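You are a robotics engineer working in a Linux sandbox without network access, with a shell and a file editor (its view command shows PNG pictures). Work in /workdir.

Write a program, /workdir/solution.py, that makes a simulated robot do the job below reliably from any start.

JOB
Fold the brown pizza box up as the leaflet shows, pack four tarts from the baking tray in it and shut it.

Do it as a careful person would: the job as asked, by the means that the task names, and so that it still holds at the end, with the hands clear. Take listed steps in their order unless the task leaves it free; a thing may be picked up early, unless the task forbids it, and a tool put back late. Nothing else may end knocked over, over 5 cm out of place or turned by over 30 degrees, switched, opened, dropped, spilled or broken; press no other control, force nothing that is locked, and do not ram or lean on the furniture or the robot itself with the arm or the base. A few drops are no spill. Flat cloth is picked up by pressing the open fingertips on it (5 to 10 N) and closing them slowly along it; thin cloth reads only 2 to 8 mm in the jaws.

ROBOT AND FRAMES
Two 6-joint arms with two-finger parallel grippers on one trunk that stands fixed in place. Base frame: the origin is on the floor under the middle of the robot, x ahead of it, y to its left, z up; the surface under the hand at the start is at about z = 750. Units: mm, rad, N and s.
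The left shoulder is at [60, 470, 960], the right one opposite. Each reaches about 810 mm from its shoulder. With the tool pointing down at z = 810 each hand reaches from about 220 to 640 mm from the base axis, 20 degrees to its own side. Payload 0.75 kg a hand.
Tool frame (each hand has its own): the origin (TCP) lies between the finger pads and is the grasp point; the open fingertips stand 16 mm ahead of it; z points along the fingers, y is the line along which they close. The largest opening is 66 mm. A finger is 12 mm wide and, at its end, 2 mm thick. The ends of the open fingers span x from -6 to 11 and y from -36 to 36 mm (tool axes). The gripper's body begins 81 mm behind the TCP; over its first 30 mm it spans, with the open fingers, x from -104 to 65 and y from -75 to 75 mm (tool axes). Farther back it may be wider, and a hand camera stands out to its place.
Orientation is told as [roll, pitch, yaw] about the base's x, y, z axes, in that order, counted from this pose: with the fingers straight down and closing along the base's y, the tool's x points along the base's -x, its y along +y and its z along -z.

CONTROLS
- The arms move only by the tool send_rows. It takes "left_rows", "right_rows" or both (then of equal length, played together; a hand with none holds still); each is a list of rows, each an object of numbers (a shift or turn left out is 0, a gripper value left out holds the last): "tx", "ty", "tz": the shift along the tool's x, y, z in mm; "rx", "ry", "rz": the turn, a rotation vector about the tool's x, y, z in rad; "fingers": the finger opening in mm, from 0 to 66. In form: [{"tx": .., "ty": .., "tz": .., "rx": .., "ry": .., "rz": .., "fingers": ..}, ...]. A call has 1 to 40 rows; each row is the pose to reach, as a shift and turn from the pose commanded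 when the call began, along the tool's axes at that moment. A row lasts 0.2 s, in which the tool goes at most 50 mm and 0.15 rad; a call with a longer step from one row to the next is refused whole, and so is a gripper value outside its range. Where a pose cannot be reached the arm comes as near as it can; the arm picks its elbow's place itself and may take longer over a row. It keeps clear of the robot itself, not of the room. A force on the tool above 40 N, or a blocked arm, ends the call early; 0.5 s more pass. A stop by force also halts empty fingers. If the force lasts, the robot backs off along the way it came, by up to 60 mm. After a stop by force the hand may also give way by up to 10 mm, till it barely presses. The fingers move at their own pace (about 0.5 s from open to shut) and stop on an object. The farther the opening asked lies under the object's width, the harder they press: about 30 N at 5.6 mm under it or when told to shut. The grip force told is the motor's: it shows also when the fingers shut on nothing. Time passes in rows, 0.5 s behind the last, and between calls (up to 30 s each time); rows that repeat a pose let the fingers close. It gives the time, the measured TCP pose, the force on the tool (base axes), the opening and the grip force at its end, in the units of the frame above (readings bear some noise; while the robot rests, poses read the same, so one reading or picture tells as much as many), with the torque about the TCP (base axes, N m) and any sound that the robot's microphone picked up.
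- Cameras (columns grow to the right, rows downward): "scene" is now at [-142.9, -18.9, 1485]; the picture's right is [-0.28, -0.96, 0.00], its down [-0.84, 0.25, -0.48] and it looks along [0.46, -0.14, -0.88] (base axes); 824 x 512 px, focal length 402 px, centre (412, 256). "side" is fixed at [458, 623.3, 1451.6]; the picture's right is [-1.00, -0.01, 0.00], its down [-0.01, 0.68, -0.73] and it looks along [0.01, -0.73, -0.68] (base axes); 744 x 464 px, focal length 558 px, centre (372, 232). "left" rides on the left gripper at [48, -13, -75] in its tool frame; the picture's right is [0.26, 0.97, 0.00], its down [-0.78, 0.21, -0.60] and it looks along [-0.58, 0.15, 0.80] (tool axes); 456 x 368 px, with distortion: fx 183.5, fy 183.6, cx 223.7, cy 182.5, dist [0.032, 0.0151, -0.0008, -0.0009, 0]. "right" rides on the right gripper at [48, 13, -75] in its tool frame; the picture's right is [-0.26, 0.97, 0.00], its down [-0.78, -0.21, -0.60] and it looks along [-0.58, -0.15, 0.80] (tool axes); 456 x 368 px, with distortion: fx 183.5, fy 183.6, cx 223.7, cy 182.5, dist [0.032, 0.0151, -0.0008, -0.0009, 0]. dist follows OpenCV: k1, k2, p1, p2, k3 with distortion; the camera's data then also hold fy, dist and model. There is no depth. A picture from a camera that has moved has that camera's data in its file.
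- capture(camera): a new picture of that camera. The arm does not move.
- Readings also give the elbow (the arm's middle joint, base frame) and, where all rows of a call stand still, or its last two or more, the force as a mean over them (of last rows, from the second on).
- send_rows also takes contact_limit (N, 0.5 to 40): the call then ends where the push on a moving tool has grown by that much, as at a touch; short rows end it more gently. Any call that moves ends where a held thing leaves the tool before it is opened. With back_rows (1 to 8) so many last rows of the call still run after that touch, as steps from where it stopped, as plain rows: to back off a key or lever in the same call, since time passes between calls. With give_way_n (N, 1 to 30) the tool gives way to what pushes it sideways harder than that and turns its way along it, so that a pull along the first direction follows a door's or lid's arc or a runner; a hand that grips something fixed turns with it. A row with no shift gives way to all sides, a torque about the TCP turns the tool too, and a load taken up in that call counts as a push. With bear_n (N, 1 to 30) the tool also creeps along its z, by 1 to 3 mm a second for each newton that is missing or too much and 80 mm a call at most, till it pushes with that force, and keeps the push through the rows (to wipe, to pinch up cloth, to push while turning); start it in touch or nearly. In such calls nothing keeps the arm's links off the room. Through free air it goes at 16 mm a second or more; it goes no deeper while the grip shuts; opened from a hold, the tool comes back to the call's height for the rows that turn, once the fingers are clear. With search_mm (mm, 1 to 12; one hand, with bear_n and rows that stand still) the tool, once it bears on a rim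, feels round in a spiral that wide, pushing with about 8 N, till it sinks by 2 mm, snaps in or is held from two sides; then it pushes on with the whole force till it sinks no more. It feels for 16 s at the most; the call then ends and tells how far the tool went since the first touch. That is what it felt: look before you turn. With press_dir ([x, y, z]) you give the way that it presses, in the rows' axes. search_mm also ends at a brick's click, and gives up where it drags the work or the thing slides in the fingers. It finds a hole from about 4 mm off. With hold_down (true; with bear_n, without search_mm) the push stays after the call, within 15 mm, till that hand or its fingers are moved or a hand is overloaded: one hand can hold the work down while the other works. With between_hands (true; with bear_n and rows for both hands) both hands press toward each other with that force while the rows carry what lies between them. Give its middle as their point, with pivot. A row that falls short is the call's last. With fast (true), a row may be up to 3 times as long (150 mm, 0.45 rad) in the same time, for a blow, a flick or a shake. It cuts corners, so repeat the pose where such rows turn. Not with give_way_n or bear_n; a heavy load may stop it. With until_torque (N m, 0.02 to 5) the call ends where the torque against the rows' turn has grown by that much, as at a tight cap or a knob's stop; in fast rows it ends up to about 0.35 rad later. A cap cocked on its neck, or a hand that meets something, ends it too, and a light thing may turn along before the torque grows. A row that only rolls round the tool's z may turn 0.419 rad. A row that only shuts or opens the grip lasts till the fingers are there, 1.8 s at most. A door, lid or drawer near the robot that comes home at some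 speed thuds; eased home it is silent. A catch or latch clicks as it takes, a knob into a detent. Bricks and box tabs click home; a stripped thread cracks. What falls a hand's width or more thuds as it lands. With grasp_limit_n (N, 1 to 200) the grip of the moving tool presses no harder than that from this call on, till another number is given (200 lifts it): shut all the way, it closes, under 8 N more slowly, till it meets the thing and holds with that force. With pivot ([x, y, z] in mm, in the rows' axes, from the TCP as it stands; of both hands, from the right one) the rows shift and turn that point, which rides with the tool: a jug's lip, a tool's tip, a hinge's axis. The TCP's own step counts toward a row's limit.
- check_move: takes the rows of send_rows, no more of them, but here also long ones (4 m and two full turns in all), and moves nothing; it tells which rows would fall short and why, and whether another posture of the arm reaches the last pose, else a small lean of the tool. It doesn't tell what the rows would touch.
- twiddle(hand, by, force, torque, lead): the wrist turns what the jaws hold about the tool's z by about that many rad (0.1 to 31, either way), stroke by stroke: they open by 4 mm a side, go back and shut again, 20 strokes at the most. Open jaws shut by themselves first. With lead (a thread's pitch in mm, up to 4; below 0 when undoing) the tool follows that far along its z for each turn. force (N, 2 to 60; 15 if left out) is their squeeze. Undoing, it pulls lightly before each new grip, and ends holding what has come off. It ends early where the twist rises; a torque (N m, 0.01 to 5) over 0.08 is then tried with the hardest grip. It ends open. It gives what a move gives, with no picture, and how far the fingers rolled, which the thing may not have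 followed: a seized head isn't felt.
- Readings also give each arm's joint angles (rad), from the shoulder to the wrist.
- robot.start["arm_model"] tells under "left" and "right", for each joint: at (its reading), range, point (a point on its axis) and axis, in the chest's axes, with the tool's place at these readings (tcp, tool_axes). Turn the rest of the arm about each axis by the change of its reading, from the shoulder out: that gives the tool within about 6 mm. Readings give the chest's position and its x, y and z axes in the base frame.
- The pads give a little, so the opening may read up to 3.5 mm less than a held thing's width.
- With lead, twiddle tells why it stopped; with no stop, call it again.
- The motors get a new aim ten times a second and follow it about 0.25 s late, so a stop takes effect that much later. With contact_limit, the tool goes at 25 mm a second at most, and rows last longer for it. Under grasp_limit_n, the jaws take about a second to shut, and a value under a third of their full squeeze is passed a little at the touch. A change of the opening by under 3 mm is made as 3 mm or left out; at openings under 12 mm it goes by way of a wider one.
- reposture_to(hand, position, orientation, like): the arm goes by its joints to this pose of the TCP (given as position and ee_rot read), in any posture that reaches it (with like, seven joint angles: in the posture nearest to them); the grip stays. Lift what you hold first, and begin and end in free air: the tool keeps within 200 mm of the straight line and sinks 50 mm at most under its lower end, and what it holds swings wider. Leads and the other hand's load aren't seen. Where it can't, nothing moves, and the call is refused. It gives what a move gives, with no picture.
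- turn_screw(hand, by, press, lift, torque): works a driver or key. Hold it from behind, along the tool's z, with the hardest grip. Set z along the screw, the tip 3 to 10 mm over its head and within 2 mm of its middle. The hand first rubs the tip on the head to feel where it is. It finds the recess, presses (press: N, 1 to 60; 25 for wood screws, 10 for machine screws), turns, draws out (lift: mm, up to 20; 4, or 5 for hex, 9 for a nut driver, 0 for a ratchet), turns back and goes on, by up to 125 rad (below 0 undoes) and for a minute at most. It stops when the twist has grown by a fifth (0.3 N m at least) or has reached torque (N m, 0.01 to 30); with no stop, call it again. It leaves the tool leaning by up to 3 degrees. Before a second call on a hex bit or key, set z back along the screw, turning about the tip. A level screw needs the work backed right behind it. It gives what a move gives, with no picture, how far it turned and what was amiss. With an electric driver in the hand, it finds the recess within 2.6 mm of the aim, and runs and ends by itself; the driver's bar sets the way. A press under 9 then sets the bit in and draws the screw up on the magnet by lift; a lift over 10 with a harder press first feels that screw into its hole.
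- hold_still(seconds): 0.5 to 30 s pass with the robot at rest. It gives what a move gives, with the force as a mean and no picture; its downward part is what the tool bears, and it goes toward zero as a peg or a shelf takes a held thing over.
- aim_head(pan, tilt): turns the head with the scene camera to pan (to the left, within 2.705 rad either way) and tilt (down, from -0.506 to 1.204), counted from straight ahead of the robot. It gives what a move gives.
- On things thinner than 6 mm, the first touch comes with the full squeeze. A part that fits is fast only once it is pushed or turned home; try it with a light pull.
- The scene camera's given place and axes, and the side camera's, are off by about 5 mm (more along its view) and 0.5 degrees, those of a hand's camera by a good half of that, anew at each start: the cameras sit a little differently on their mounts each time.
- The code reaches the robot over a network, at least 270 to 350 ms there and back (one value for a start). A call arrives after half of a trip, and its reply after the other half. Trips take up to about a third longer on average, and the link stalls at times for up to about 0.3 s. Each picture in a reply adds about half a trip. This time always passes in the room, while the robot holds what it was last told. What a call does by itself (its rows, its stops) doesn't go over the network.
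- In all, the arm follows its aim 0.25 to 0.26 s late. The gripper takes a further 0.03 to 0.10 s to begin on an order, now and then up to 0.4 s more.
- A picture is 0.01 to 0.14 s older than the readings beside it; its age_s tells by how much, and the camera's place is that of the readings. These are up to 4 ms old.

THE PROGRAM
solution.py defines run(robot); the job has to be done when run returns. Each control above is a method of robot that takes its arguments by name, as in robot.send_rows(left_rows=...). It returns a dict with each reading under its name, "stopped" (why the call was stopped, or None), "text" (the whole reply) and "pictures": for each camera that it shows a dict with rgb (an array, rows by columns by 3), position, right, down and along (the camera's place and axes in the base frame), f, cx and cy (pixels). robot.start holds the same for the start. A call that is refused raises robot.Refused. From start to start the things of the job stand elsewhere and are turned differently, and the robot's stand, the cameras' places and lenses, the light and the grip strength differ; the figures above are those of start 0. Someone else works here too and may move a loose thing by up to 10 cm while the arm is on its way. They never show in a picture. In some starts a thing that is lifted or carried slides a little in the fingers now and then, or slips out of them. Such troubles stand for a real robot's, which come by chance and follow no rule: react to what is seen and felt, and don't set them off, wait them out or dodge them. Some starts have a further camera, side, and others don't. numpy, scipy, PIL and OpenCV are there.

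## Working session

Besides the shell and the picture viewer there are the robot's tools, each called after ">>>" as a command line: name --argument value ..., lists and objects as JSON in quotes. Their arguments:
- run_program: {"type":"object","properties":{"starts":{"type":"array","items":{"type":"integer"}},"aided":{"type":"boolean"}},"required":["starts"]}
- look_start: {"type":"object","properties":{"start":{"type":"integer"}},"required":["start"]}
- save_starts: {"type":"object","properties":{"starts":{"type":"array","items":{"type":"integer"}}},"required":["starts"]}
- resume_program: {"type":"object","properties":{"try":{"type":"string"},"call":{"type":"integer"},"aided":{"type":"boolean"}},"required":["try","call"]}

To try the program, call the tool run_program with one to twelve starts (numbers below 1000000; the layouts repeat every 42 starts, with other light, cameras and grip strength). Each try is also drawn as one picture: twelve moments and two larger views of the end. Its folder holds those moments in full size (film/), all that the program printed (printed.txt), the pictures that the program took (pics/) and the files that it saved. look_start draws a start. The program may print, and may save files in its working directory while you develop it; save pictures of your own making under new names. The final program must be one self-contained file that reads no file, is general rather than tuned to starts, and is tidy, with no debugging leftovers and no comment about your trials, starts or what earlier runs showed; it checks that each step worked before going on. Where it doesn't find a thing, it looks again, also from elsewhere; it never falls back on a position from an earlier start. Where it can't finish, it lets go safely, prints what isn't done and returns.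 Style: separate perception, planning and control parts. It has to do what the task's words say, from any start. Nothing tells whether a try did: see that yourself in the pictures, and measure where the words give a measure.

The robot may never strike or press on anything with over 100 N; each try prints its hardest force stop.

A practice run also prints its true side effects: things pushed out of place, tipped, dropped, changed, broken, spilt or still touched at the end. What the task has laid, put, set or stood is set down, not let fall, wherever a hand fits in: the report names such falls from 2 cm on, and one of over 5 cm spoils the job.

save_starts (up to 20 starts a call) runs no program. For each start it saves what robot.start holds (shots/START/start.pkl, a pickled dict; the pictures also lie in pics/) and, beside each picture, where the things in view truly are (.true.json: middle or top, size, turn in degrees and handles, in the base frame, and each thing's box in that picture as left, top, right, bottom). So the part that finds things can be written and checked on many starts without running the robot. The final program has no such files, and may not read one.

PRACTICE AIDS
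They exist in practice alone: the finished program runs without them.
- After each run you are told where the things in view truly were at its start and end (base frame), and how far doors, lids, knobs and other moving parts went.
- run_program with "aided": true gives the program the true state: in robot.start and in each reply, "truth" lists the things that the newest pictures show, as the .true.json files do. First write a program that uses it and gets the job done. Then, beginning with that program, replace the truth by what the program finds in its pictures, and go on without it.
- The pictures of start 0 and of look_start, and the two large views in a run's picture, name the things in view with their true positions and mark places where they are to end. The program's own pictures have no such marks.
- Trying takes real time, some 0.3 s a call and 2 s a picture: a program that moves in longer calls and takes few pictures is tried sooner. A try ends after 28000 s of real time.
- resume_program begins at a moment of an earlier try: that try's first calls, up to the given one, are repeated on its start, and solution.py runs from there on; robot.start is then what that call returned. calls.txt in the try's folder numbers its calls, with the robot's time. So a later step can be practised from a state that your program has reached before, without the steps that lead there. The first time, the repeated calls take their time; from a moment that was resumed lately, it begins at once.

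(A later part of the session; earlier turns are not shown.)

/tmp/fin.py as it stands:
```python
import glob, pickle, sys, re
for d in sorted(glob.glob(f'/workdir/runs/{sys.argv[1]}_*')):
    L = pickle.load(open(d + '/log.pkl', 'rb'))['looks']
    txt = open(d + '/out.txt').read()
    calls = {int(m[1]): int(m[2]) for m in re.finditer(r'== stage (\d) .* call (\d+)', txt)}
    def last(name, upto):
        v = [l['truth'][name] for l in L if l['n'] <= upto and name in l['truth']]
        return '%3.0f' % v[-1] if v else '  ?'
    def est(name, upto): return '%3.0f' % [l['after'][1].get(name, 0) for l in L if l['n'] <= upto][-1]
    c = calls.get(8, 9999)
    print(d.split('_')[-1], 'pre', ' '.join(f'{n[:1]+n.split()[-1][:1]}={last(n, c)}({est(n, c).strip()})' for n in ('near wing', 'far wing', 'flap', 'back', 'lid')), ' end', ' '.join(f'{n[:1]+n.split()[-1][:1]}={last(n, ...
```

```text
truly, at the start (base frame, mm): brown pizza box middle [434.0, -283.0, 751.0], turned 175.0 degrees; tart middle [408.0, 76.0, 764.0], turned -12.0 degrees; brown pizza box inside top [433.0, -284.0, 753.0], turned 175.0 degrees; tart middle [330.0, 107.0, 764.0], turned -112.0 degrees; tart middle [377.0, -2.0, 764.0], turned 38.0 degrees; tart middle [299.0, 29.0, 764.0], turned -62.0 degrees; baking tray middle [353.0, 53.0, 754.0], turned -112.0 degrees; brown pizza box back wall middle [424.0, -398.0, 751.0], turned to -0.0 degrees (shut 90.0, open 0.0); brown pizza box right side middle [323.0, -273.0, 751.0], turned to 0.0 degrees (shut 90.0, open 0.0); brown pizza box right back ear middle [314.0, -388.0, 751.0], turned to 0.0 degrees (shut 90.0, open 0.0); brown pizza box inner wall middle [448.0, -113.0, 751.0], turned to 0.0 degrees (shut 90.0, open 0.0); brown pizza box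 right front ear middle [333.0, -156.0, 751.0], turned to -0.0 degrees (shut 90.0, open 0.0); brown pizza box left side middle [544.0, -292.0, 751.0], turned to 0.0 degrees (shut 90.0, open 0.0); brown pizza box wall top middle [445.0, -140.0, 751.0], turned to -0.0 degrees (shut 90.0, open 0.0); brown pizza box left back ear middle [534.0, -407.0, 751.0], turned to 0.0 degrees (shut 90.0, open 0.0); brown pizza box front wall middle [443.0, -167.0, 751.0], turned to -0.0 degrees (shut 90.0, open 0.0)
truly, at the end (base frame, mm): brown pizza box middle [362.0, -202.0, 751.0], turned 178.0 degrees; tart middle [327.0, -229.0, 763.0], turned -81.0 degrees; brown pizza box inside top [362.0, -204.0, 753.0], turned 178.0 degrees; tart middle [390.0, -229.0, 763.0], turned 117.0 degrees; tart middle [390.0, -169.0, 763.0], turned -138.0 degrees; tart middle [335.0, -162.0, 763.0], turned -52.0 degrees; red towel middle [366.0, 390.0, 771.0], its own corners [[396.0, 441.0, 751.0], [410.0, 327.0, 751.0], [364.0, 352.0, 787.0], [339.0, 496.0, 751.0]], 27% lying open; brown pizza box right back ear middle [300.0, -288.0, 776.0], turned to 89.4 degrees (shut 90.0, open 0.0); brown pizza box back wall middle [359.0, -295.0, 776.0], turned to 87.8 degrees (shut 90.0, open 0.0); brown pizza box left back ear middle [419.0, -293.0, 776.0], turned to 89.4 degrees (shut 90.0, open 0.0)
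truly, parts that move: brown pizza box back wall turns from 90 (shut) to 0 (open) degrees: -0 at the start, -0.3 to 90.5 on the way, 87.8 at the end; brown pizza box right side turns from 90 (shut) to 0 (open) degrees: 0 at the start, 0 to 143.1 on the way, 89.8 at the end; brown pizza box right back ear turns from 90 (shut) to 0 (open) degrees: 0 at the start, -19.2 to 147.5 on the way, 89.4 at the end; brown pizza box inner wall turns from 90 (shut) to 0 (open) degrees: 0 at the start, 0 to 149.7 on the way, 90.4 at the end; brown pizza box right front ear turns from 90 (shut) to 0 (open) degrees: -0 at the start, -19.2 to 148.6 on the way, 89.6 at the end; brown pizza box left side turns from 90 (shut) to 0 (open) degrees: 0 at the start, 0 to 139 on the way, 89.6 at the end; brown pizza box wall top turns from 90 (shut) to 0 (open) degrees: -0 at the start, -0 to 95.1 on the way, 90.2 at the end; brown pizza box left back ear turns from 90 (shut) to 0 (open) degrees: 0 at the start, -6.7 to 147.2 on the way, 89.4 at the end

start 99: the program ran to its end; ended at 1772 s after 740 calls; force stops 1, the hardest at 40 N; side effects: none; picture: runs/087_start99/film.png
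truly, at the start (base frame, mm): brown pizza box middle [439.0, -242.0, 751.0], turned 161.0 degrees; tart middle [420.0, 64.0, 764.0], turned -43.0 degrees; brown pizza box inside top [438.0, -244.0, 753.0], turned 161.0 degrees; tart middle [477.0, 125.0, 764.0], turned 57.0 degrees; tart middle [538.0, 68.0, 764.0], turned 107.0 degrees; tart middle [481.0, 7.0, 764.0], turned 7.0 degrees; brown pizza box right side middle [334.0, -205.0, 751.0], turned to 0.0 degrees (shut 90.0, open 0.0); brown pizza box right front ear middle [374.0, -95.0, 751.0], turned to -0.0 degrees (shut 90.0, open 0.0); brown pizza box right back ear middle [296.0, -314.0, 751.0], turned to 0.0 degrees (shut 90.0, open 0.0); brown pizza box front wall middle [477.0, -133.0, 751.0], turned to -0.0 degrees (shut 90.0, open 0.0); brown pizza box back wall middle [400.0, -351.0, 751.0], turned to -0.0 degrees (shut 90.0, open 0.0); brown pizza box wall top middle [486.0, -107.0, 751.0], turned to -0.0 degrees (shut 90.0, open 0.0); brown pizza box inner wall middle [495.0, -82.0, 751.0], turned to 0.0 degrees (shut 90.0, open 0.0); brown pizza box left side middle [543.0, -279.0, 751.0], turned to 0.0 degrees (shut 90.0, open 0.0); brown pizza box left front ear middle [582.0, -168.0, 751.0], turned to -0.0 degrees (shut 90.0, open 0.0); brown pizza box left back ear middle [504.0, -388.0, 751.0], turned to 0.0 degrees (shut 90.0, open 0.0)
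truly, at the end (base frame, mm): brown pizza box middle [352.0, -212.0, 751.0], turned 178.0 degrees; tart middle [319.0, -237.0, 763.0], turned -6.0 degrees; brown pizza box inside top [352.0, -214.0, 753.0], turned 178.0 degrees; tart middle [377.0, -240.0, 763.0], turned 28.0 degrees; tart middle [387.0, -176.0, 763.0], turned 76.0 degrees; tart middle [325.0, -173.0, 763.0], turned 27.0 degrees; red towel middle [366.0, 390.0, 771.0], its own corners [[396.0, 441.0, 751.0], [410.0, 327.0, 751.0], [364.0, 352.0, 787.0], [339.0, 496.0, 751.0]], 27% lying open; brown pizza box right back ear middle [289.0, -298.0, 776.0], turned to 89.4 degrees (shut 90.0, open 0.0); brown pizza box back wall middle [348.0, -304.0, 776.0], turned to 87.5 degrees (shut 90.0, open 0.0); brown pizza box left back ear middle [408.0, -303.0, 776.0], turned to 89.4 degrees (shut 90.0, open 0.0); brown pizza box lid middle [352.0, -219.0, 797.0], turned to 94.3 degrees (shut 90.0, open 0.0)
truly, parts that move: brown pizza box right side turns from 90 (shut) to 0 (open) degrees: 0 at the start, 0 to 142.8 on the way, 89.8 at the end; brown pizza box right front ear turns from 90 (shut) to 0 (open) degrees: -0 at the start, -18.7 to 149.1 on the way, 89.6 at the end; brown pizza box right back ear turns from 90 (shut) to 0 (open) degrees: 0 at the start, -18.7 to 150 on the way, 89.4 at the end; brown pizza box front wall turns from 90 (shut) to 0 (open) degrees: -0 at the start, -0.2 to 90.6 on the way, 89.5 at the end; brown pizza box back wall turns from 90 (shut) to 0 (open) degrees: -0 at the start, -2.9 to 90.5 on the way, 87.5 at the end; brown pizza box wall top turns from 90 (shut) to 0 (open) degrees: -0 at the start, -0 to 95.1 on the way, 90.5 at the end; brown pizza box inner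 wall turns from 90 (shut) to 0 (open) degrees: 0 at the start, -0.1 to 154.4 on the way, 90 at the end; brown pizza box left side turns from 90 (shut) to 0 (open) degrees: 0 at the start, 0 to 138.3 on the way, 89.5 at the end

start 100: the program ran to its end; ended at 1641 s after 721 calls; force stops 1, the hardest at 40 N; side effects: none; picture: runs/087_start100/film.png
truly, at the start (base frame, mm): brown pizza box middle [392.0, -313.0, 751.0], turned -171.0 degrees; tart middle [376.0, 13.0, 764.0], turned -173.0 degrees; brown pizza box inside top [392.0, -315.0, 753.0], turned -171.0 degrees; tart middle [464.0, 93.0, 764.0], turned 137.0 degrees; tart middle [380.0, 97.0, 764.0], turned -123.0 degrees; tart middle [460.0, 9.0, 764.0], turned 87.0 degrees; brown pizza box left side middle [501.0, -296.0, 751.0], turned to 0.0 degrees (shut 90.0, open 0.0); brown pizza box back wall middle [409.0, -428.0, 751.0], turned to -0.0 degrees (shut 90.0, open 0.0); brown pizza box left back ear middle [518.0, -410.0, 751.0], turned to 0.0 degrees (shut 90.0, open 0.0); brown pizza box right side middle [282.0, -330.0, 751.0], turned to 0.0 degrees (shut 90.0, open 0.0); brown pizza box front wall middle [374.0, -199.0, 751.0], turned to -0.0 degrees (shut 90.0, open 0.0); brown pizza box right back ear middle [300.0, -444.0, 751.0], turned to 0.0 degrees (shut 90.0, open 0.0); brown pizza box left front ear middle [483.0, -180.0, 751.0], turned to -0.0 degrees (shut 90.0, open 0.0); brown pizza box wall top middle [370.0, -172.0, 751.0], turned to -0.0 degrees (shut 90.0, open 0.0); baking tray middle [420.0, 53.0, 754.0], turned 87.0 degrees; brown pizza box right front ear middle [265.0, -214.0, 751.0], turned to -0.0 degrees (shut 90.0, open 0.0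)
truly, at the end (base frame, mm): brown pizza box middle [349.0, -198.0, 751.0], turned 176.0 degrees; tart middle [311.0, -219.0, 763.0], turned 165.0 degrees; brown pizza box inside top [349.0, -200.0, 753.0], turned 176.0 degrees; tart middle [377.0, -227.0, 763.0], turned 156.0 degrees; tart middle [380.0, -163.0, 763.0], turned -145.0 degrees; tart middle [318.0, -159.0, 763.0], turned 110.0 degrees; red towel middle [316.0, 390.0, 771.0], its own corners [[346.0, 441.0, 751.0], [360.0, 327.0, 751.0], [314.0, 352.0, 787.0], [289.0, 496.0, 751.0]], 27% lying open; brown pizza box back wall middle [343.0, -290.0, 776.0], turned to 87.5 degrees (shut 90.0, open 0.0); brown pizza box right back ear middle [283.0, -282.0, 776.0], turned to 89.4 degrees (shut 90.0, open 0.0); brown pizza box left back ear middle [402.0, -290.0, 776.0], turned to 89.4 degrees (shut 90.0, open 0.0)
truly, parts that move: brown pizza box left side turns from 90 (shut) to 0 (open) degrees: 0 at the start, 0 to 137.9 on the way, 89.5 at the end; brown pizza box back wall turns from 90 (shut) to 0 (open) degrees: -0 at the start, -0.8 to 90.5 on the way, 87.5 at the end; brown pizza box left back ear turns from 90 (shut) to 0 (open) degrees: 0 at the start, -5.1 to 150.8 on the way, 89.4 at the end; brown pizza box right side turns from 90 (shut) to 0 (open) degrees: 0 at the start, 0 to 144.8 on the way, 89.5 at the end; brown pizza box front wall turns from 90 (shut) to 0 (open) degrees: -0 at the start, -0.2 to 90.6 on the way, 89.4 at the end; brown pizza box right back ear turns from 90 (shut) to 0 (open) degrees: 0 at the start, -24.1 to 149.4 on the way, 89.4 at the end; brown pizza box left front ear turns from 90 (shut) to 0 (open) degrees: -0 at the start, -4.9 to 148.8 on the way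, 89.6 at the end; brown pizza box wall top turns from 90 (shut) to 0 (open) degrees: -0 at the start, -0.1 to 95.1 on the way, 91.3 at the end

start 103: the program ran to its end; ended at 1574 s after 649 calls; force stops 0; side effects: none; picture: runs/087_start103/film.png
truly, at the start (base frame, mm): brown pizza box middle [364.0, -155.0, 751.0], turned 165.0 degrees; tart middle [466.0, 161.0, 764.0], turned -20.0 degrees; brown pizza box inside top [364.0, -157.0, 753.0], turned 165.0 degrees; tart middle [516.0, 269.0, 764.0], turned 30.0 degrees; tart middle [437.0, 240.0, 764.0], turned -70.0 degrees; tart middle [545.0, 190.0, 764.0], turned 80.0 degrees; baking tray middle [491.0, 215.0, 754.0], turned -70.0 degrees; brown pizza box right side middle [257.0, -128.0, 751.0], turned to -0.0 degrees (shut 90.0, open 0.0); brown pizza box right front ear middle [286.0, -14.0, 751.0], turned to -0.0 degrees (shut 90.0, open 0.0); red towel middle [366.0, 490.0, 771.0], its own corners [[396.0, 541.0, 751.0], [410.0, 427.0, 751.0], [364.0, 452.0, 787.0], [339.0, 596.0, 751.0]], 27% lying open; brown pizza box front wall middle [393.0, -43.0, 751.0], turned to -0.0 degrees (shut 90.0, open 0.0); brown pizza box right back ear middle [228.0, -239.0, 751.0], turned to 0.0 degrees (shut 90.0, open 0.0); brown pizza box wall top middle [400.0, -17.0, 751.0], turned to -0.0 degrees (shut 90.0, open 0.0); brown pizza box inner wall middle [407.0, 9.0, 751.0], turned to 0.0 degrees (shut 90.0, open 0.0); brown pizza box back wall middle [335.0, -267.0, 751.0], turned to -0.0 degrees (shut 90.0, open 0.0); brown pizza box left side middle [471.0, -183.0, 751.0], turned to 0.0 degrees (shut 90.0, open 0.0)
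truly, at the end (base frame, mm): brown pizza box middle [356.0, -200.0, 751.0], turned 180.0 degrees; tart middle [324.0, -225.0, 763.0], turned -48.0 degrees; brown pizza box inside top [356.0, -202.0, 753.0], turned 180.0 degrees; tart middle [380.0, -227.0, 763.0], turned -14.0 degrees; tart middle [389.0, -160.0, 763.0], turned 44.0 degrees; tart middle [328.0, -160.0, 763.0], turned -12.0 degrees; red towel middle [366.0, 490.0, 771.0], its own corners [[396.0, 541.0, 751.0], [410.0, 427.0, 751.0], [364.0, 452.0, 787.0], [339.0, 596.0, 751.0]], 27% lying open; baking tray middle [491.0, 215.0, 754.0], turned -70.0 degrees; brown pizza box right back ear middle [297.0, -289.0, 775.0], turned to 89.4 degrees (shut 90.0, open 0.0); brown pizza box back wall middle [356.0, -293.0, 776.0], turned to 87.4 degrees (shut 90.0, open 0.0); brown pizza box left back ear middle [416.0, -289.0, 776.0], turned to 89.4 degrees (shut 90.0, open 0.0)
truly, parts that move: brown pizza box right side turns from 90 (shut) to 0 (open) degrees: -0 at the start, -0 to 141.2 on the way, 90 at the end; brown pizza box right front ear turns from 90 (shut) to 0 (open) degrees: -0 at the start, -13.9 to 150.1 on the way, 89.6 at the end; brown pizza box front wall turns from 90 (shut) to 0 (open) degrees: -0 at the start, -0.2 to 90.6 on the way, 89.4 at the end; brown pizza box right back ear turns from 90 (shut) to 0 (open) degrees: 0 at the start, -13.8 to 149.4 on the way, 89.4 at the end; brown pizza box wall top turns from 90 (shut) to 0 (open) degrees: -0 at the start, -0.2 to 95.1 on the way, 91.4 at the end; brown pizza box inner wall turns from 90 (shut) to 0 (open) degrees: 0 at the start, 0 to 154 on the way, 88.4 at the end; brown pizza box back wall turns from 90 (shut) to 0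 (open) degrees: -0 at the start, -2.2 to 90.5 on the way, 87.4 at the end; brown pizza box left side turns from 90 (shut) to 0 (open) degrees: 0 at the start, 0 to 139.3 on the way, 89.5 at the end

start 104: the program ran to its end; ended at 1681 s after 687 calls; force stops 0; side effects: none; picture: runs/087_start104/film.png
truly, at the start (base frame, mm): brown pizza box middle [403.0, -201.0, 751.0], turned 153.0 degrees; tart middle [370.0, 91.0, 764.0], turned 28.0 degrees; brown pizza box inside top [402.0, -203.0, 753.0], turned 153.0 degrees; tart middle [331.0, 165.0, 764.0], turned 128.0 degrees; tart middle [445.0, 130.0, 764.0], turned 78.0 degrees; tart middle [406.0, 204.0, 764.0], turned 178.0 degrees; brown pizza box right side middle [304.0, -151.0, 751.0], turned to 0.0 degrees (shut 90.0, open 0.0); brown pizza box front wall middle [456.0, -98.0, 751.0], turned to -0.0 degrees (shut 90.0, open 0.0); brown pizza box right front ear middle [358.0, -46.0, 751.0], turned to -0.0 degrees (shut 90.0, open 0.0); brown pizza box wall top middle [468.0, -74.0, 751.0], turned to -0.0 degrees (shut 90.0, open 0.0); brown pizza box back wall middle [350.0, -304.0, 751.0], turned to -0.0 degrees (shut 90.0, open 0.0); brown pizza box left side middle [501.0, -252.0, 751.0], turned to 0.0 degrees (shut 90.0, open 0.0); brown pizza box right back ear middle [252.0, -253.0, 751.0], turned to 0.0 degrees (shut 90.0, open 0.0); brown pizza box inner wall middle [480.0, -50.0, 751.0], turned to 0.0 degrees (shut 90.0, open 0.0); brown pizza box left front ear middle [555.0, -147.0, 751.0], turned to -0.0 degrees (shut 90.0, open 0.0); brown pizza box left back ear middle [449.0, -354.0, 751.0], turned to 0.0 degrees (shut 90.0, open 0.0)
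truly, at the end (base frame, mm): brown pizza box middle [353.0, -211.0, 751.0], turned 178.0 degrees; tart middle [324.0, -236.0, 763.0], turned 9.0 degrees; brown pizza box inside top [353.0, -213.0, 753.0], turned 178.0 degrees; tart middle [380.0, -238.0, 763.0], turned -163.0 degrees; tart middle [388.0, -175.0, 763.0], turned 50.0 degrees; tart middle [327.0, -171.0, 763.0], turned 145.0 degrees; red towel middle [366.0, 440.0, 771.0], its own corners [[396.0, 491.0, 751.0], [410.0, 377.0, 751.0], [364.0, 402.0, 787.0], [339.0, 546.0, 751.0]], 27% lying open; baking tray middle [388.0, 147.0, 754.0], turned 28.0 degrees; brown pizza box right back ear middle [291.0, -298.0, 775.0], turned to 89.4 degrees (shut 90.0, open 0.0); brown pizza box back wall middle [350.0, -304.0, 776.0], turned to 87.4 degrees (shut 90.0, open 0.0); brown pizza box left back ear middle [410.0, -301.0, 776.0], turned to 89.4 degrees (shut 90.0, open 0.0); brown pizza box lid middle [353.0, -218.0, 797.0], turned to 94.0 degrees (shut 90.0, open 0.0)
truly, parts that move: brown pizza box right side turns from 90 (shut) to 0 (open) degrees: 0 at the start, 0 to 141.6 on the way, 89.9 at the end; brown pizza box front wall turns from 90 (shut) to 0 (open) degrees: -0 at the start, -0.2 to 90.6 on the way, 89.5 at the end; brown pizza box right front ear turns from 90 (shut) to 0 (open) degrees: -0 at the start, -11.5 to 149.4 on the way, 89.6 at the end; brown pizza box wall top turns from 90 (shut) to 0 (open) degrees: -0 at the start, -0.1 to 95.1 on the way, 91.7 at the end; brown pizza box back wall turns from 90 (shut) to 0 (open) degrees: -0 at the start, -2.3 to 90.5 on the way, 87.4 at the end; brown pizza box left side turns from 90 (shut) to 0 (open) degrees: 0 at the start, 0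 to 139.6 on the way, 89.5 at the end; brown pizza box right back ear turns from 90 (shut) to 0 (open) degrees: 0 at the start, -11.8 to 148.7 on the way, 89.4 at the end; brown pizza box inner wall turns from 90 (shut) to 0 (open) degrees: 0 at the start, -0.3 to 155.1 on the way, 88.8 at the end

start 106: the program ran to its end; ended at 1608 s after 664 calls; force stops 0; side effects: none; picture: runs/087_start106/film.png
truly, at the start (base frame, mm): brown pizza box middle [324.0, -253.0, 751.0], turned 159.0 degrees; tart middle [325.0, 127.0, 764.0], turned 35.0 degrees; brown pizza box inside top [323.0, -254.0, 753.0], turned 159.0 degrees; tart middle [277.0, 196.0, 764.0], turned 135.0 degrees; tart middle [394.0, 175.0, 764.0], turned 85.0 degrees; tart middle [346.0, 244.0, 764.0], turned -175.0 degrees; baking tray middle [335.0, 186.0, 754.0], turned 35.0 degrees; brown pizza box front wall middle [366.0, -145.0, 751.0], turned to -0.0 degrees (shut 90.0, open 0.0); brown pizza box wall top middle [376.0, -119.0, 751.0], turned to -0.0 degrees (shut 90.0, open 0.0); brown pizza box right front ear middle [263.0, -103.0, 751.0], turned to -0.0 degrees (shut 90.0, open 0.0); brown pizza box inner wall middle [386.0, -94.0, 751.0], turned to 0.0 degrees (shut 90.0, open 0.0); brown pizza box right side middle [221.0, -213.0, 751.0], turned to 0.0 degrees (shut 90.0, open 0.0); brown pizza box left front ear middle [469.0, -183.0, 751.0], turned to -0.0 degrees (shut 90.0, open 0.0); brown pizza box left side middle [427.0, -293.0, 751.0], turned to 0.0 degrees (shut 90.0, open 0.0); brown pizza box back wall middle [282.0, -361.0, 751.0], turned to -0.0 degrees (shut 90.0, open 0.0); brown pizza box right back ear middle [179.0, -320.0, 751.0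], turned to 0.0 degrees (shut 90.0, open 0.0)
truly, at the end (base frame, mm): brown pizza box middle [358.0, -193.0, 751.0], turned -180.0 degrees; tart middle [330.0, -220.0, 763.0], turned 20.0 degrees; brown pizza box inside top [358.0, -195.0, 753.0], turned -180.0 degrees; tart middle [385.0, -221.0, 763.0], turned -149.0 degrees; tart middle [390.0, -155.0, 763.0], turned 59.0 degrees; tart middle [328.0, -154.0, 763.0], turned 155.0 degrees; red towel middle [316.0, 440.0, 771.0], its own corners [[346.0, 491.0, 751.0], [360.0, 377.0, 751.0], [314.0, 402.0, 787.0], [289.0, 546.0, 751.0]], 27% lying open; baking tray middle [335.0, 186.0, 754.0], turned 35.0 degrees; brown pizza box right back ear middle [298.0, -282.0, 776.0], turned to 89.4 degrees (shut 90.0, open 0.0); brown pizza box back wall middle [358.0, -286.0, 776.0], turned to 87.4 degrees (shut 90.0, open 0.0); brown pizza box left back ear middle [418.0, -281.0, 776.0], turned to 89.4 degrees (shut 90.0, open 0.0)
truly, parts that move: brown pizza box front wall turns from 90 (shut) to 0 (open) degrees: -0 at the start, -0.2 to 90.6 on the way, 89.4 at the end; brown pizza box wall top turns from 90 (shut) to 0 (open) degrees: -0 at the start, -0.1 to 95.1 on the way, 92.1 at the end; brown pizza box right front ear turns from 90 (shut) to 0 (open) degrees: -0 at the start, -13.5 to 149.4 on the way, 89.6 at the end; brown pizza box inner wall turns from 90 (shut) to 0 (open) degrees: 0 at the start, 0 to 148.6 on the way, 87.3 at the end; brown pizza box right side turns from 90 (shut) to 0 (open) degrees: 0 at the start, 0 to 141 on the way, 89.5 at the end; brown pizza box left front ear turns from 90 (shut) to 0 (open) degrees: -0 at the start, -6.5 to 149 on the way, 89.6 at the end; brown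 pizza box left side turns from 90 (shut) to 0 (open) degrees: 0 at the start, 0 to 138.9 on the way, 89.5 at the end; brown pizza box back wall turns from 90 (shut) to 0 (open) degrees: -0 at the start, -3.7 to 90.7 on the way, 87.4 at the end
```

```bash
cd /workdir && for d in runs/087_start*; do echo "== $d"; grep -E "plan|INJECT|TROUBLE|FAILED|DONE|STOP" $d/out.txt | cut -c1-190; done; python3 /tmp/fin.py 087
```

```text
== runs/087_start100
plan {'mode': 5, 'k': 0}
   STOP 71 stopped in row 1 (right hand): the held thing left the tool; the comma [-0.1, -0.2, 6.5]
   STOP 113 stopped in row 12 (right hand): the force on the tool passed its limit [-2.1, -1.5, 0.5]
114 TROUBLE the right arm was stopped in row 12 (right hand): the force on the tool passed its limit at 40 N (the readings are from after the stop); the commanded prise:1580 < crease:1626 < 
   STOP 411 stopped in row 5 (left hand): the held thing left the tool; the comman [1.5, 1.9, 2.1]
549 TROUBLE a pose is out of the right arm's reach route:1269 < travel:1286 < move:1359 < pick:1866 < pack:1928 < pack_tarts:2098
574 INJECT mode 5 left put 0 [-9 192 39]
576 TROUBLE the arm was stopped: injected, left the tool put:2274 < hand_over:1918 < pack_tarts:2097
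== DONE call 721 t1641
== runs/087_start103
plan {'mode': 5, 'k': 0}
   STOP 85 stopped in row 1 (right hand): the held thing left the tool; the comma [-0.6, -1.3, 7.1]
   STOP 119 stopped in row 12 (right hand): the held thing left the tool; the comm [-0.9, -0.2, 3.8]
   STOP 151 stopped in row 31 (right hand): the held thing left the tool; the comm [1.9, 1.3, 4.1]
   STOP 358 stopped in row 4 (left hand): the held thing left the tool; the comman [1.3, 1.2, 1.3]
489 INJECT mode 5 left put 0 [66 271 36]
491 TROUBLE the arm was stopped: injected, left the tool put:2274 < hand_over:1918 < pack_tarts:2097
== DONE call 649 t1574
== runs/087_start104
plan {'mode': 4, 'k': 2}
   STOP 62 stopped in row 31 (right hand): the held thing left the tool; the comm [-5.0, -1.1, 4.1]
   STOP 363 stopped in row 2 (left hand): the held thing left the tool; the comman [-0.8, 0.0, -1.2]
   STOP 377 stopped in row 5 (left hand): the held thing left the tool; the comman [3.7, 3.5, 2.9]
   STOP 380 stopped in row 1 (left hand): the held thing left the tool; the comman [2.5, 0.7, -0.9]
552 INJECT mode 4 left put 2 [-18 279 37]
554 TROUBLE the arm was stopped: injected, left the tool put:2274 < hand_over:1918 < pack_tarts:2097
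== DONE call 683 t1681
== runs/087_start106
plan {'mode': 1, 'k': 2}
   STOP 69 stopped in row 1 (right hand): the held thing left the tool; the comma [-0.9, -1.3, 4.9]
   STOP 154 stopped in row 31 (right hand): the held thing left the tool; the comm [1.9, 0.5, 0.5]
   STOP 357 stopped in row 6 (left hand): the held thing left the tool; the comman [3.4, 3.7, 1.9]
531 INJECT mode 1 left put 2 [-39 279 39]
533 TROUBLE the arm was stopped: injected, left the tool put:2274 < hand_over:1918 < pack_tarts:2097
== DONE call 662 t1608
== runs/087_start56
plan {'mode': 2, 'k': 2}
   STOP 108 stopped in row 31 (right hand): the held thing left the tool; the comm [-3.7, -2.0, 4.7]
   STOP 196 stopped in row 24 (right hand): the held thing left the tool; the comm [1.3, 0.6, 1.9]
   STOP 280 stopped in row 2 (right hand): the held thing left the tool; the comma [-0.5, -0.5, 2.4]
   STOP 388 stopped in row 1 (left hand): the held thing left the tool; the comman [-0.6, 0.5, -0.2]
   STOP 398 stopped in row 1 (left hand): the held thing left the tool; the comman [0.5, 0.0, 0.4]
   STOP 403 stopped in row 5 (left hand): the held thing left the tool; the comman [1.5, 2.7, -0.2]
   STOP 421 stopped in row 4 (left hand): the force on the tool passed its limit a [1.1, -0.5, 0.2]
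590 INJECT mode 2 left put 2 [17 250 38]
592 TROUBLE the arm was stopped: injected, left the tool put:2274 < hand_over:1918 < pack_tarts:2097
== DONE call 679 t1572
== runs/087_start86
plan {'mode': 1, 'k': 1}
   STOP 48 stopped in row 12 (right hand): the held thing left the tool; the comm [-0.9, -0.9, -0.9]
   STOP 88 stopped in row 1 (right hand): the held thing left the tool; the comma [0.5, -0.2, 7.2]
   STOP 137 stopped in row 12 (right hand): the held thing left the tool; the comm [0.2, -0.2, 3.1]
   STOP 222 stopped in row 12 (right hand): the held thing left the tool; the comm [-2.0, -1.5, 6.8]
   STOP 343 stopped in row 5 (left hand): the held thing left the tool; the comman [0.5, 0.6, 1.1]
487 INJECT mode 1 right put 1 [-2 163 35]
489 TROUBLE the arm was stopped: injected, left the tool put:2274 < pack:1931 < pack_tarts:2098
509 TROUBLE a tart is not where it was seen pick:1871 < pack:1928 < pack_tarts:2098
== DONE call 653 t1540
== runs/087_start88
plan {'mode': 2, 'k': 2}
   STOP 33 stopped in row 10 (right hand): the force on the tool passed its limit [1.3, 2.3, 0.2]
34 TROUBLE the right arm was stopped in row 10 (right hand): the force on the tool passed its limit at 40 N (the readings are from after the stop); the commanded pinch:1598 < crease:1629 < f
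   STOP 89 stopped in row 1 (right hand): the held thing left the tool; the comma [-0.2, -0.5, 5.7]
   STOP 158 stopped in row 1 (right hand): the held thing left the tool; the comma [2.5, -0.3, 3.4]
   STOP 286 stopped in row 1 (right hand): the held thing left the tool; the comma [0.1, -0.2, 1.3]
   STOP 382 stopped in row 5 (left hand): the held thing left the tool; the comman [3.2, 3.2, 0.8]
   STOP 383 stopped in row 1 (right hand): the held thing left the tool; the comma [-0.7, 1.9, 0.5]
547 INJECT mode 2 right put 2 [31 135 65]
549 TROUBLE the arm was stopped: injected, left the tool put:2274 < pack:1931 < pack_tarts:2098
== DONE call 664 t1630
== runs/087_start92
plan {'mode': 5, 'k': 1}
   STOP 39 stopped in row 12 (right hand): the held thing left the tool; the comm [-0.9, -0.7, 6.1]
   STOP 81 stopped in row 1 (right hand): the held thing left the tool; the comma [-0.3, -0.1, 5.4]
475 INJECT mode 5 right put 1 [-30 29 64]
477 TROUBLE the arm was stopped: injected, left the tool put:2274 < pack:1931 < pack_tarts:2098
== DONE call 605 t1488
== runs/087_start94
plan {'mode': 3, 'k': 3}
   STOP 61 stopped in row 26 (right hand): the force on the tool passed its limit [-1.1, -1.2, 3.3]
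62 TROUBLE the right arm was stopped in row 26 (right hand): the force on the tool passed its limit at 42 N (the readings are from after the stop); the commanded pinch:1598 < crease:1629 < f
   STOP 94 stopped in row 15 (right hand): the force on the tool passed its limit [-0.2, -0.5, 6.9]
95 TROUBLE the right arm was stopped in row 15 (right hand): the force on the tool passed its limit at 40 N (the readings are from after the stop); the commanded pinch:1598 < crease:1629 < f
   STOP 223 stopped in row 1 (right hand): the held thing left the tool; the comma [1.3, -0.1, 2.8]
   STOP 352 stopped in row 2 (right hand): the held thing left the tool; the comma [-1.0, -1.6, 5.2]
   STOP 465 stopped in row 5 (left hand): the held thing left the tool; the comman [2.0, 3.9, 0.9]
651 INJECT mode 3 right put 3 [31 -22 65]
653 TROUBLE the arm was stopped: injected, left the tool put:2274 < pack:1931 < pack_tarts:2098
   STOP 745 stopped in row 6 (right hand): the force on the tool passed its limit  [0.4, -1.0, 3.1]
746 TROUBLE the right arm was stopped in row 6 (right hand): the force on the tool passed its limit at 47 N (the readings are from after the stop); the commanded  press_lid:1996 < shut:2109 
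== DONE call 758 t1780
== runs/087_start95
plan {'mode': 0, 'k': 3}
   STOP 44 stopped in row 12 (right hand): the held thing left the tool; the comm [1.1, -0.1, 4.7]
   STOP 75 stopped in row 28 (right hand): the held thing left the tool; the comm [-2.2, -0.6, 1.8]
   STOP 95 stopped in row 1 (right hand): the held thing left the tool; the comma [-1.2, 0.3, 5.8]
   STOP 580 stopped in row 7 (left hand): the held thing left the tool; the comman [1.3, 1.9, 2.3]
775 INJECT mode 0 right put 3 [28 174 36]
777 TROUBLE the arm was stopped: injected, left the tool put:2274 < pack:1931 < pack_tarts:2098
== DONE call 893 t2146
== runs/087_start96
plan {'mode': 5, 'k': 2}
   STOP 35 stopped in row 12 (right hand): the held thing left the tool; the comm [2.4, 0.5, 1.1]
   STOP 58 stopped in row 26 (right hand): the held thing left the tool; the comm [-3.1, -0.6, 3.6]
   STOP 76 stopped in row 31 (right hand): the held thing left the tool; the comm [-5.6, -1.5, 4.9]
   STOP 116 stopped in row 1 (right hand): the held thing left the tool; the comma [-0.5, 0.6, 1.6]
   STOP 201 stopped in row 12 (right hand): the held thing left the tool; the comm [-0.5, -1.6, 5.1]
   STOP 213 stopped in row 12 (right hand): the held thing left the tool; the comm [-0.4, -0.2, 5.8]
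   STOP 316 stopped in row 2 (left hand): the held thing left the tool; the comman [-0.9, 0.8, 0.6]
   STOP 332 stopped in row 5 (left hand): the held thing left the tool; the comman [1.6, 1.5, 0.4]
507 INJECT mode 5 left put 2 [-63 263 39]
509 TROUBLE the arm was stopped: injected, left the tool put:2274 < hand_over:1918 < pack_tarts:2097
== DONE call 596 t1503
== runs/087_start99
plan {'mode': 1, 'k': 0}
   STOP 76 stopped in row 1 (right hand): the held thing left the tool; the comma [-1.9, -0.3, 5.7]
   STOP 135 stopped in row 12 (right hand): the held thing left the tool; the comm [2.1, -0.1, 4.4]
   STOP 162 stopped in row 28 (right hand): the force on the tool passed its limit [0.1, 1.7, 5.0]
163 TROUBLE the right arm was stopped in row 28 (right hand): the force on the tool passed its limit at 40 N (the readings are from after the stop); the commanded pinch:1598 < crease:1629 < 
   STOP 184 stopped in row 31 (right hand): the held thing left the tool; the comm [1.7, 1.2, 3.2]
   STOP 198 stopped in row 1 (right hand): the held thing left the tool; the comma [2.0, 0.0, 3.8]
   STOP 262 stopped in row 12 (right hand): the held thing left the tool; the comm [0.8, 1.2, 3.3]
   STOP 389 stopped in row 5 (left hand): the held thing left the tool; the comman [1.9, 2.2, 0.4]
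592 INJECT mode 1 left put 0 [64 192 37]
594 TROUBLE the arm was stopped: injected, left the tool put:2274 < hand_over:1918 < pack_tarts:2097
== DONE call 739 t1772
start100 pre nw= 87(88) fw= 88(89) ff= 55(55) bb= 42(45) ll= 39(36)  end nw= 88(88) fw= 88(89) ff= 85(87) bb= 88(94) ll= 94(88) shuts 1 tips 1
start103 pre nw= 88(88) fw= 88(89) ff= 55(51) bb= 37(38) ll= 42(39)  end nw= 88(87) fw= 88(89) ff= 85(87) bb= 87(98) ll= 94(81) shuts 1 tips 1
start104 pre nw= 88(91) fw= 88(90) ff= 56(51) bb= 43(44) ll= 34(34)  end nw= 88(91) fw= 88(90) ff= 84(87) bb= 87(98) ll= 94(94) shuts 1 tips 1
start106 pre nw= 88(92) fw= 88(89) ff= 56(57) bb= 44(47) ll= 37(34)  end nw= 88(92) fw= 88(89) ff= 85(91) bb= 87(99) ll= 94(90) shuts 1 tips 2
start56 pre nw= 87(89) fw= 87(88) ff= 54(58) bb= 40(41) ll= 33(32)  end nw= 88(88) fw= 87(88) ff= 86(87) bb= 87(97) ll= 93(82) shuts 1 tips 1
start86 pre nw= 88(91) fw= 88(88) ff= 55(55) bb= 42(43) ll= 41(40)  end nw= 88(91) fw= 88(88) ff= 85(87) bb= 88(97) ll= 94(82) shuts 1 tips 1
start88 pre nw= 88(91) fw= 89(90) ff= 56(52) bb= 43(45) ll= 38(36)  end nw= 88(91) fw= 89(90) ff= 83(92) bb= 88(97) ll= 95(93) shuts 1 tips 1
start92 pre nw= 88(90) fw= 88(88) ff= 55(53) bb= 41(42) ll= 40(38)  end nw= 88(90) fw= 88(88) ff= 86(87) bb= 87(96) ll= 94(83) shuts 1 tips 1
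start94 pre nw= 87(87) fw= 88(87) ff= 55(51) bb= 38(41) ll= 40(37)  end nw= 88(87) fw= 88(87) ff= 88(87) bb= 86(93) ll= 81(101) shuts 1 tips 1
start95 pre nw= 87(90) fw= 88(89) ff= 55(59) bb= 45(50) ll= 38(34)  end nw= 88(90) fw= 88(89) ff= 84(86) bb= 88(95) ll= 95(94) shuts 1 tips 2
start96 pre nw= 87(88) fw= 89(89) ff= 55(56) bb= 40(43) ll= 40(36)  end nw= 88(88) fw= 89(90) ff= 84(90) bb= 88(99) ll= 94(95) shuts 1 tips 1
start99 pre nw= 87(91) fw= 88(89) ff= 55(53) bb= 42(44) ll= 40(38)  end nw= 88(91) fw= 88(88) ff= 84(92) bb= 88(99) ll= 94(89) shuts 1 tips 1
```

```bash
cd /workdir && sed -n '/== stage 6/,$p' runs/087_start94/out.txt | cut -c1-200
```

```text
== stage 6 folding the lid call 530 t1274
532 lookL 266/12 s0 [362 -193 -0] z-0 T[362 -189 0] top=84(93) inner=96(86)
534 lookL 253/7 s0 [362 -193 -0] z0 T[362 -189 0] top=84(93) inner=96(86)
536 held tip [-86 31 30] err [0 -2 0] F [-1 3 2] w2 g29
538 lookR 150/5 s2 [363 -201 -0] z0 T[362 -190 1] top=84(93) inner=96(86)
541 lookR 226/33 s3 [359 -202 -0] z-1 T[362 -190 1] top=83(93) inner=96(86)
543 bent tip [-1 -29 166] err [-1 1 1] F [-1 -2 1] w2 g16
547 lookR 138/10 s1 [362 -202 0] z0 T[362 -190 1] top=83(93) inner=96(86) back=44(40) lid=38(43)
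550 lookR 150/6 s1 [363 -201 0] z1 T[362 -190 1] top=83(93) inner=96(86)
553 twisted tip [69 -120 178] err [1 1 2] F [5 2 -1] w2 g29
558 lookR 129/8 s0 [362 -202 0] z0 T[362 -191 1] top=83(93) inner=96(86) lid=36(?) fw=68(?)
561 lookR 145/7 s1 [363 -202 0] z1 T[362 -191 1] top=83(93) inner=96(86) nbe=90(86)
564 twisted tip [60 -134 176] err [2 -0 -1] F [4 2 -1] w2 g29
569 lookR 126/7 s0 [362 -202 0] z0 T[361 -191 1] top=83(93) inner=96(86) fw=87(?)
572 lookR 238/38 s0 [362 -202 0] z0 T[361 -191 1] top=82(93) inner=96(86)
575 twisted tip [-59 -134 177] err [-2 2 -1] F [-3 0 -1] w2 g29
580 lookR 119/10 s0 [363 -200 -0] z0 T[363 -190 1] top=82(93) inner=96(86) nw=88(?)
583 lookR 170/28 s0 [362 -201 0] z-0 T[363 -190 1] top=82(93) inner=96(86)
586 twisted tip [-2 -166 197] err [-2 2 -1] F [-2 -1 0] w2 g29
591 lookR 141/3 s0 [362 -203 -0] z-0 T[362 -191 0] top=82(93) inner=96(86) flap=51(55)
== stage 7 packing the tarts call 594 t1457
597 lookR 109/12 s0 [362 -198 -0] z-0 T[361 -191 0] top=82(93) inner=96(86)
598 packed [0.29, 0.29, 0.34, 0.32, 0.3, 0.28] T [127 294 14] [223 224 14] [210 307 14] [140 211 14]
602 tart left [500 18] [500.3 18.1] T[501 20 764] [0.29, 0.28, 0.41, 0.37, 0.31, 0.29]
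604 tart left [500 18] [500.1 18.7] T[501 20 764] [0.4, 0.37, 0.28, 0.23]
607 gripped tip [144 207 11] err [3 -1 1] F [0 -0 -0] w43 g1
615 tart right [384 -26] [384.1 -26.3] T[382 -19 760] [0.48, 0.34, 0.33, 0.2]
617 tart right [384 -26] [384.2 -26.1] T[382 -19 760] [0.48, 0.3, 0.3, 0.22]
620 gripped tip [20 170 8] err [-0 -2 -2] F [-0 -1 3] w46 g2
626 lookR 110/12 s0 [361 -198 -0] z0 T[361 -191 0] top=82(93) inner=96(86)
627 packed [-29 -24] [0.34, 0.31, 0.3, 0.28] T [-29 -24 13] [223 224 14] [210 307 14] [127 294 14]
631 tart left [488 100] [487.0 100.9] T[488 103 764] [0.32, 0.29, 0.28, 0.37, 0.28, 0.26]
633 tart left [488 100] [486.9 101.2] T[488 103 764] [0.36, 0.24, 0.2]
636 gripped tip [131 290 11] err [2 -1 0] F [-3 2 1] w43 g0
644 tart right [386 -28] [384.6 -27.1] T[383 -20 760] [0.47, 0.33, 0.21]
646 tart right [384 -26] [384.5 -26.9] T[383 -20 760] [0.47, 0.32, 0.22]
649 gripped tip [21 168 6] err [-1 -4 -4] F [-1 -0 4] w42 g10
651 INJECT mode 3 right put 3 [31 -22 65]
Setback: the arm was stopped: injected, left the tool.
653 TROUBLE the arm was stopped: injected, left the tool put:2274 < pack:1931 < pack_tarts:2098
660 scan 0.80 [365 -198 -2] T[361 -191 0]
662 lookR 151/4 s0 [362 -201 -0] z0 T[361 -191 0] 
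665 lookR 112/8 s0 [361 -198 -0] z0 T[361 -191 0] top=82(93) inner=96(86)
666 packed [-29 -24] [29 -20] [0.29, 0.29, 0.31, 0.31, 0.27, 0.22] T [-29 -24 13] [29 -19 13] [210 307 14] [223 224 14]
670 tart left [582 32] [582.0 31.9] T[584 33 764] [0.29, 0.29, 0.35, 0.35]
672 tart left [580 32] [580.8 32.1] T[584 33 764] [0.35, 0.33]
675 gripped tip [226 221 11] err [1 0 -1] F [-4 3 2] w44 g8
683 tart right [388 -38] [387.6 -39.1] T[386 -32 760] [0.47, 0.33]
685 tart right [388 -38] [388.7 -38.0] T[386 -32 760] [0.47, 0.28]
688 gripped tip [25 159 9] err [-2 -1 -1] F [-1 -3 2] w44 g8
694 lookR 111/11 s0 [362 -198 -0] z0 T[361 -191 0] top=82(93) inner=96(87)
695 packed [-30 -25] [30 36] [28 -20] [0.3, 0.27, 0.21, 0.21] T [-29 -24 13] [29 -19 13] [31 35 13] [210 307 14]
699 tart left [570 114] [570.5 113.9] T[571 116 764] [0.29, 0.36]
701 tart left [570 114] [569.8 114.3] T[571 116 764] [0.37]
704 gripped tip [214 302 10] err [2 -2 -1] F [-3 2 1] w43 g2
712 tart right [386 -28] [384.6 -27.2] T[383 -20 760] [0.48]
714 tart right [386 -28] [384.6 -27.1] T[383 -20 760] [0.47]
717 gripped tip [21 169 5] err [-1 -2 -5] F [-1 -4 0] w46 g2
723 lookR 109/11 s0 [360 -197 -0] z-0 T[361 -190 0] top=82(93) inner=96(87)
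724 packed [-28 -26] [-31 32] [31 35] [30 -21] [0.27, 0.26, 0.21, 0.2] T [-29 -25 13] [29 -19 13] [30 35 13] [-31 34 13]
== stage 8 shutting the box call 724 t1700
726 lookL 114/1 s0 [360 -193 0] z-0 T[361 -190 0] top=82(93) inner=96(87)
731 lookR 150/7 s1 [362 -200 -0] z-0 T[361 -190 0] top=82(93) inner=96(87)
736 lowered tip [-25 -70 50] err [-5 -4 -0] F [-1 -0 -3] w66 g0
739 lookL 135/4 s2 [361 -193 -0] z-0 T[360 -189 0] top=82(92) back=89(89) lid=68(68) flap=47(55)
741 guided tip [-21 78 61] err [-2 -2 5] F [1 1 2] w0 g0
743 harder tip [-21 -71 49] err [-1 -6 5] F [-5 -5 22] w66 g0
744 left tip [-21 -71 49] err [-1 -6 5] F [-5 -5 22] w66 g0
   STOP 745 stopped in row 6 (right hand): the force on the tool passed its limit  [0.4, -1.0, 3.1]
Setback: the right arm was stopped in row 6 (right hand): the force on the tool passed its limit at 47 N (the readings are from after the stop); the commanded pose is now the measured one.
746 TROUBLE the right arm was stopped in row 6 (right hand): the force on the tool passed its limit at 47 N (the readings are from after the stop); the commanded  press_lid:1996 < shut:2109 < shut_box
755 scan 0.81 [371 -201 -0] T[364 -191 1]
757 lookR 105/8 s0 [364 -207 1] z0 T[364 -191 1] back=93(86) lid=101(81) flap=87(88)
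== DONE call 758 t1780
real 1023 s
```

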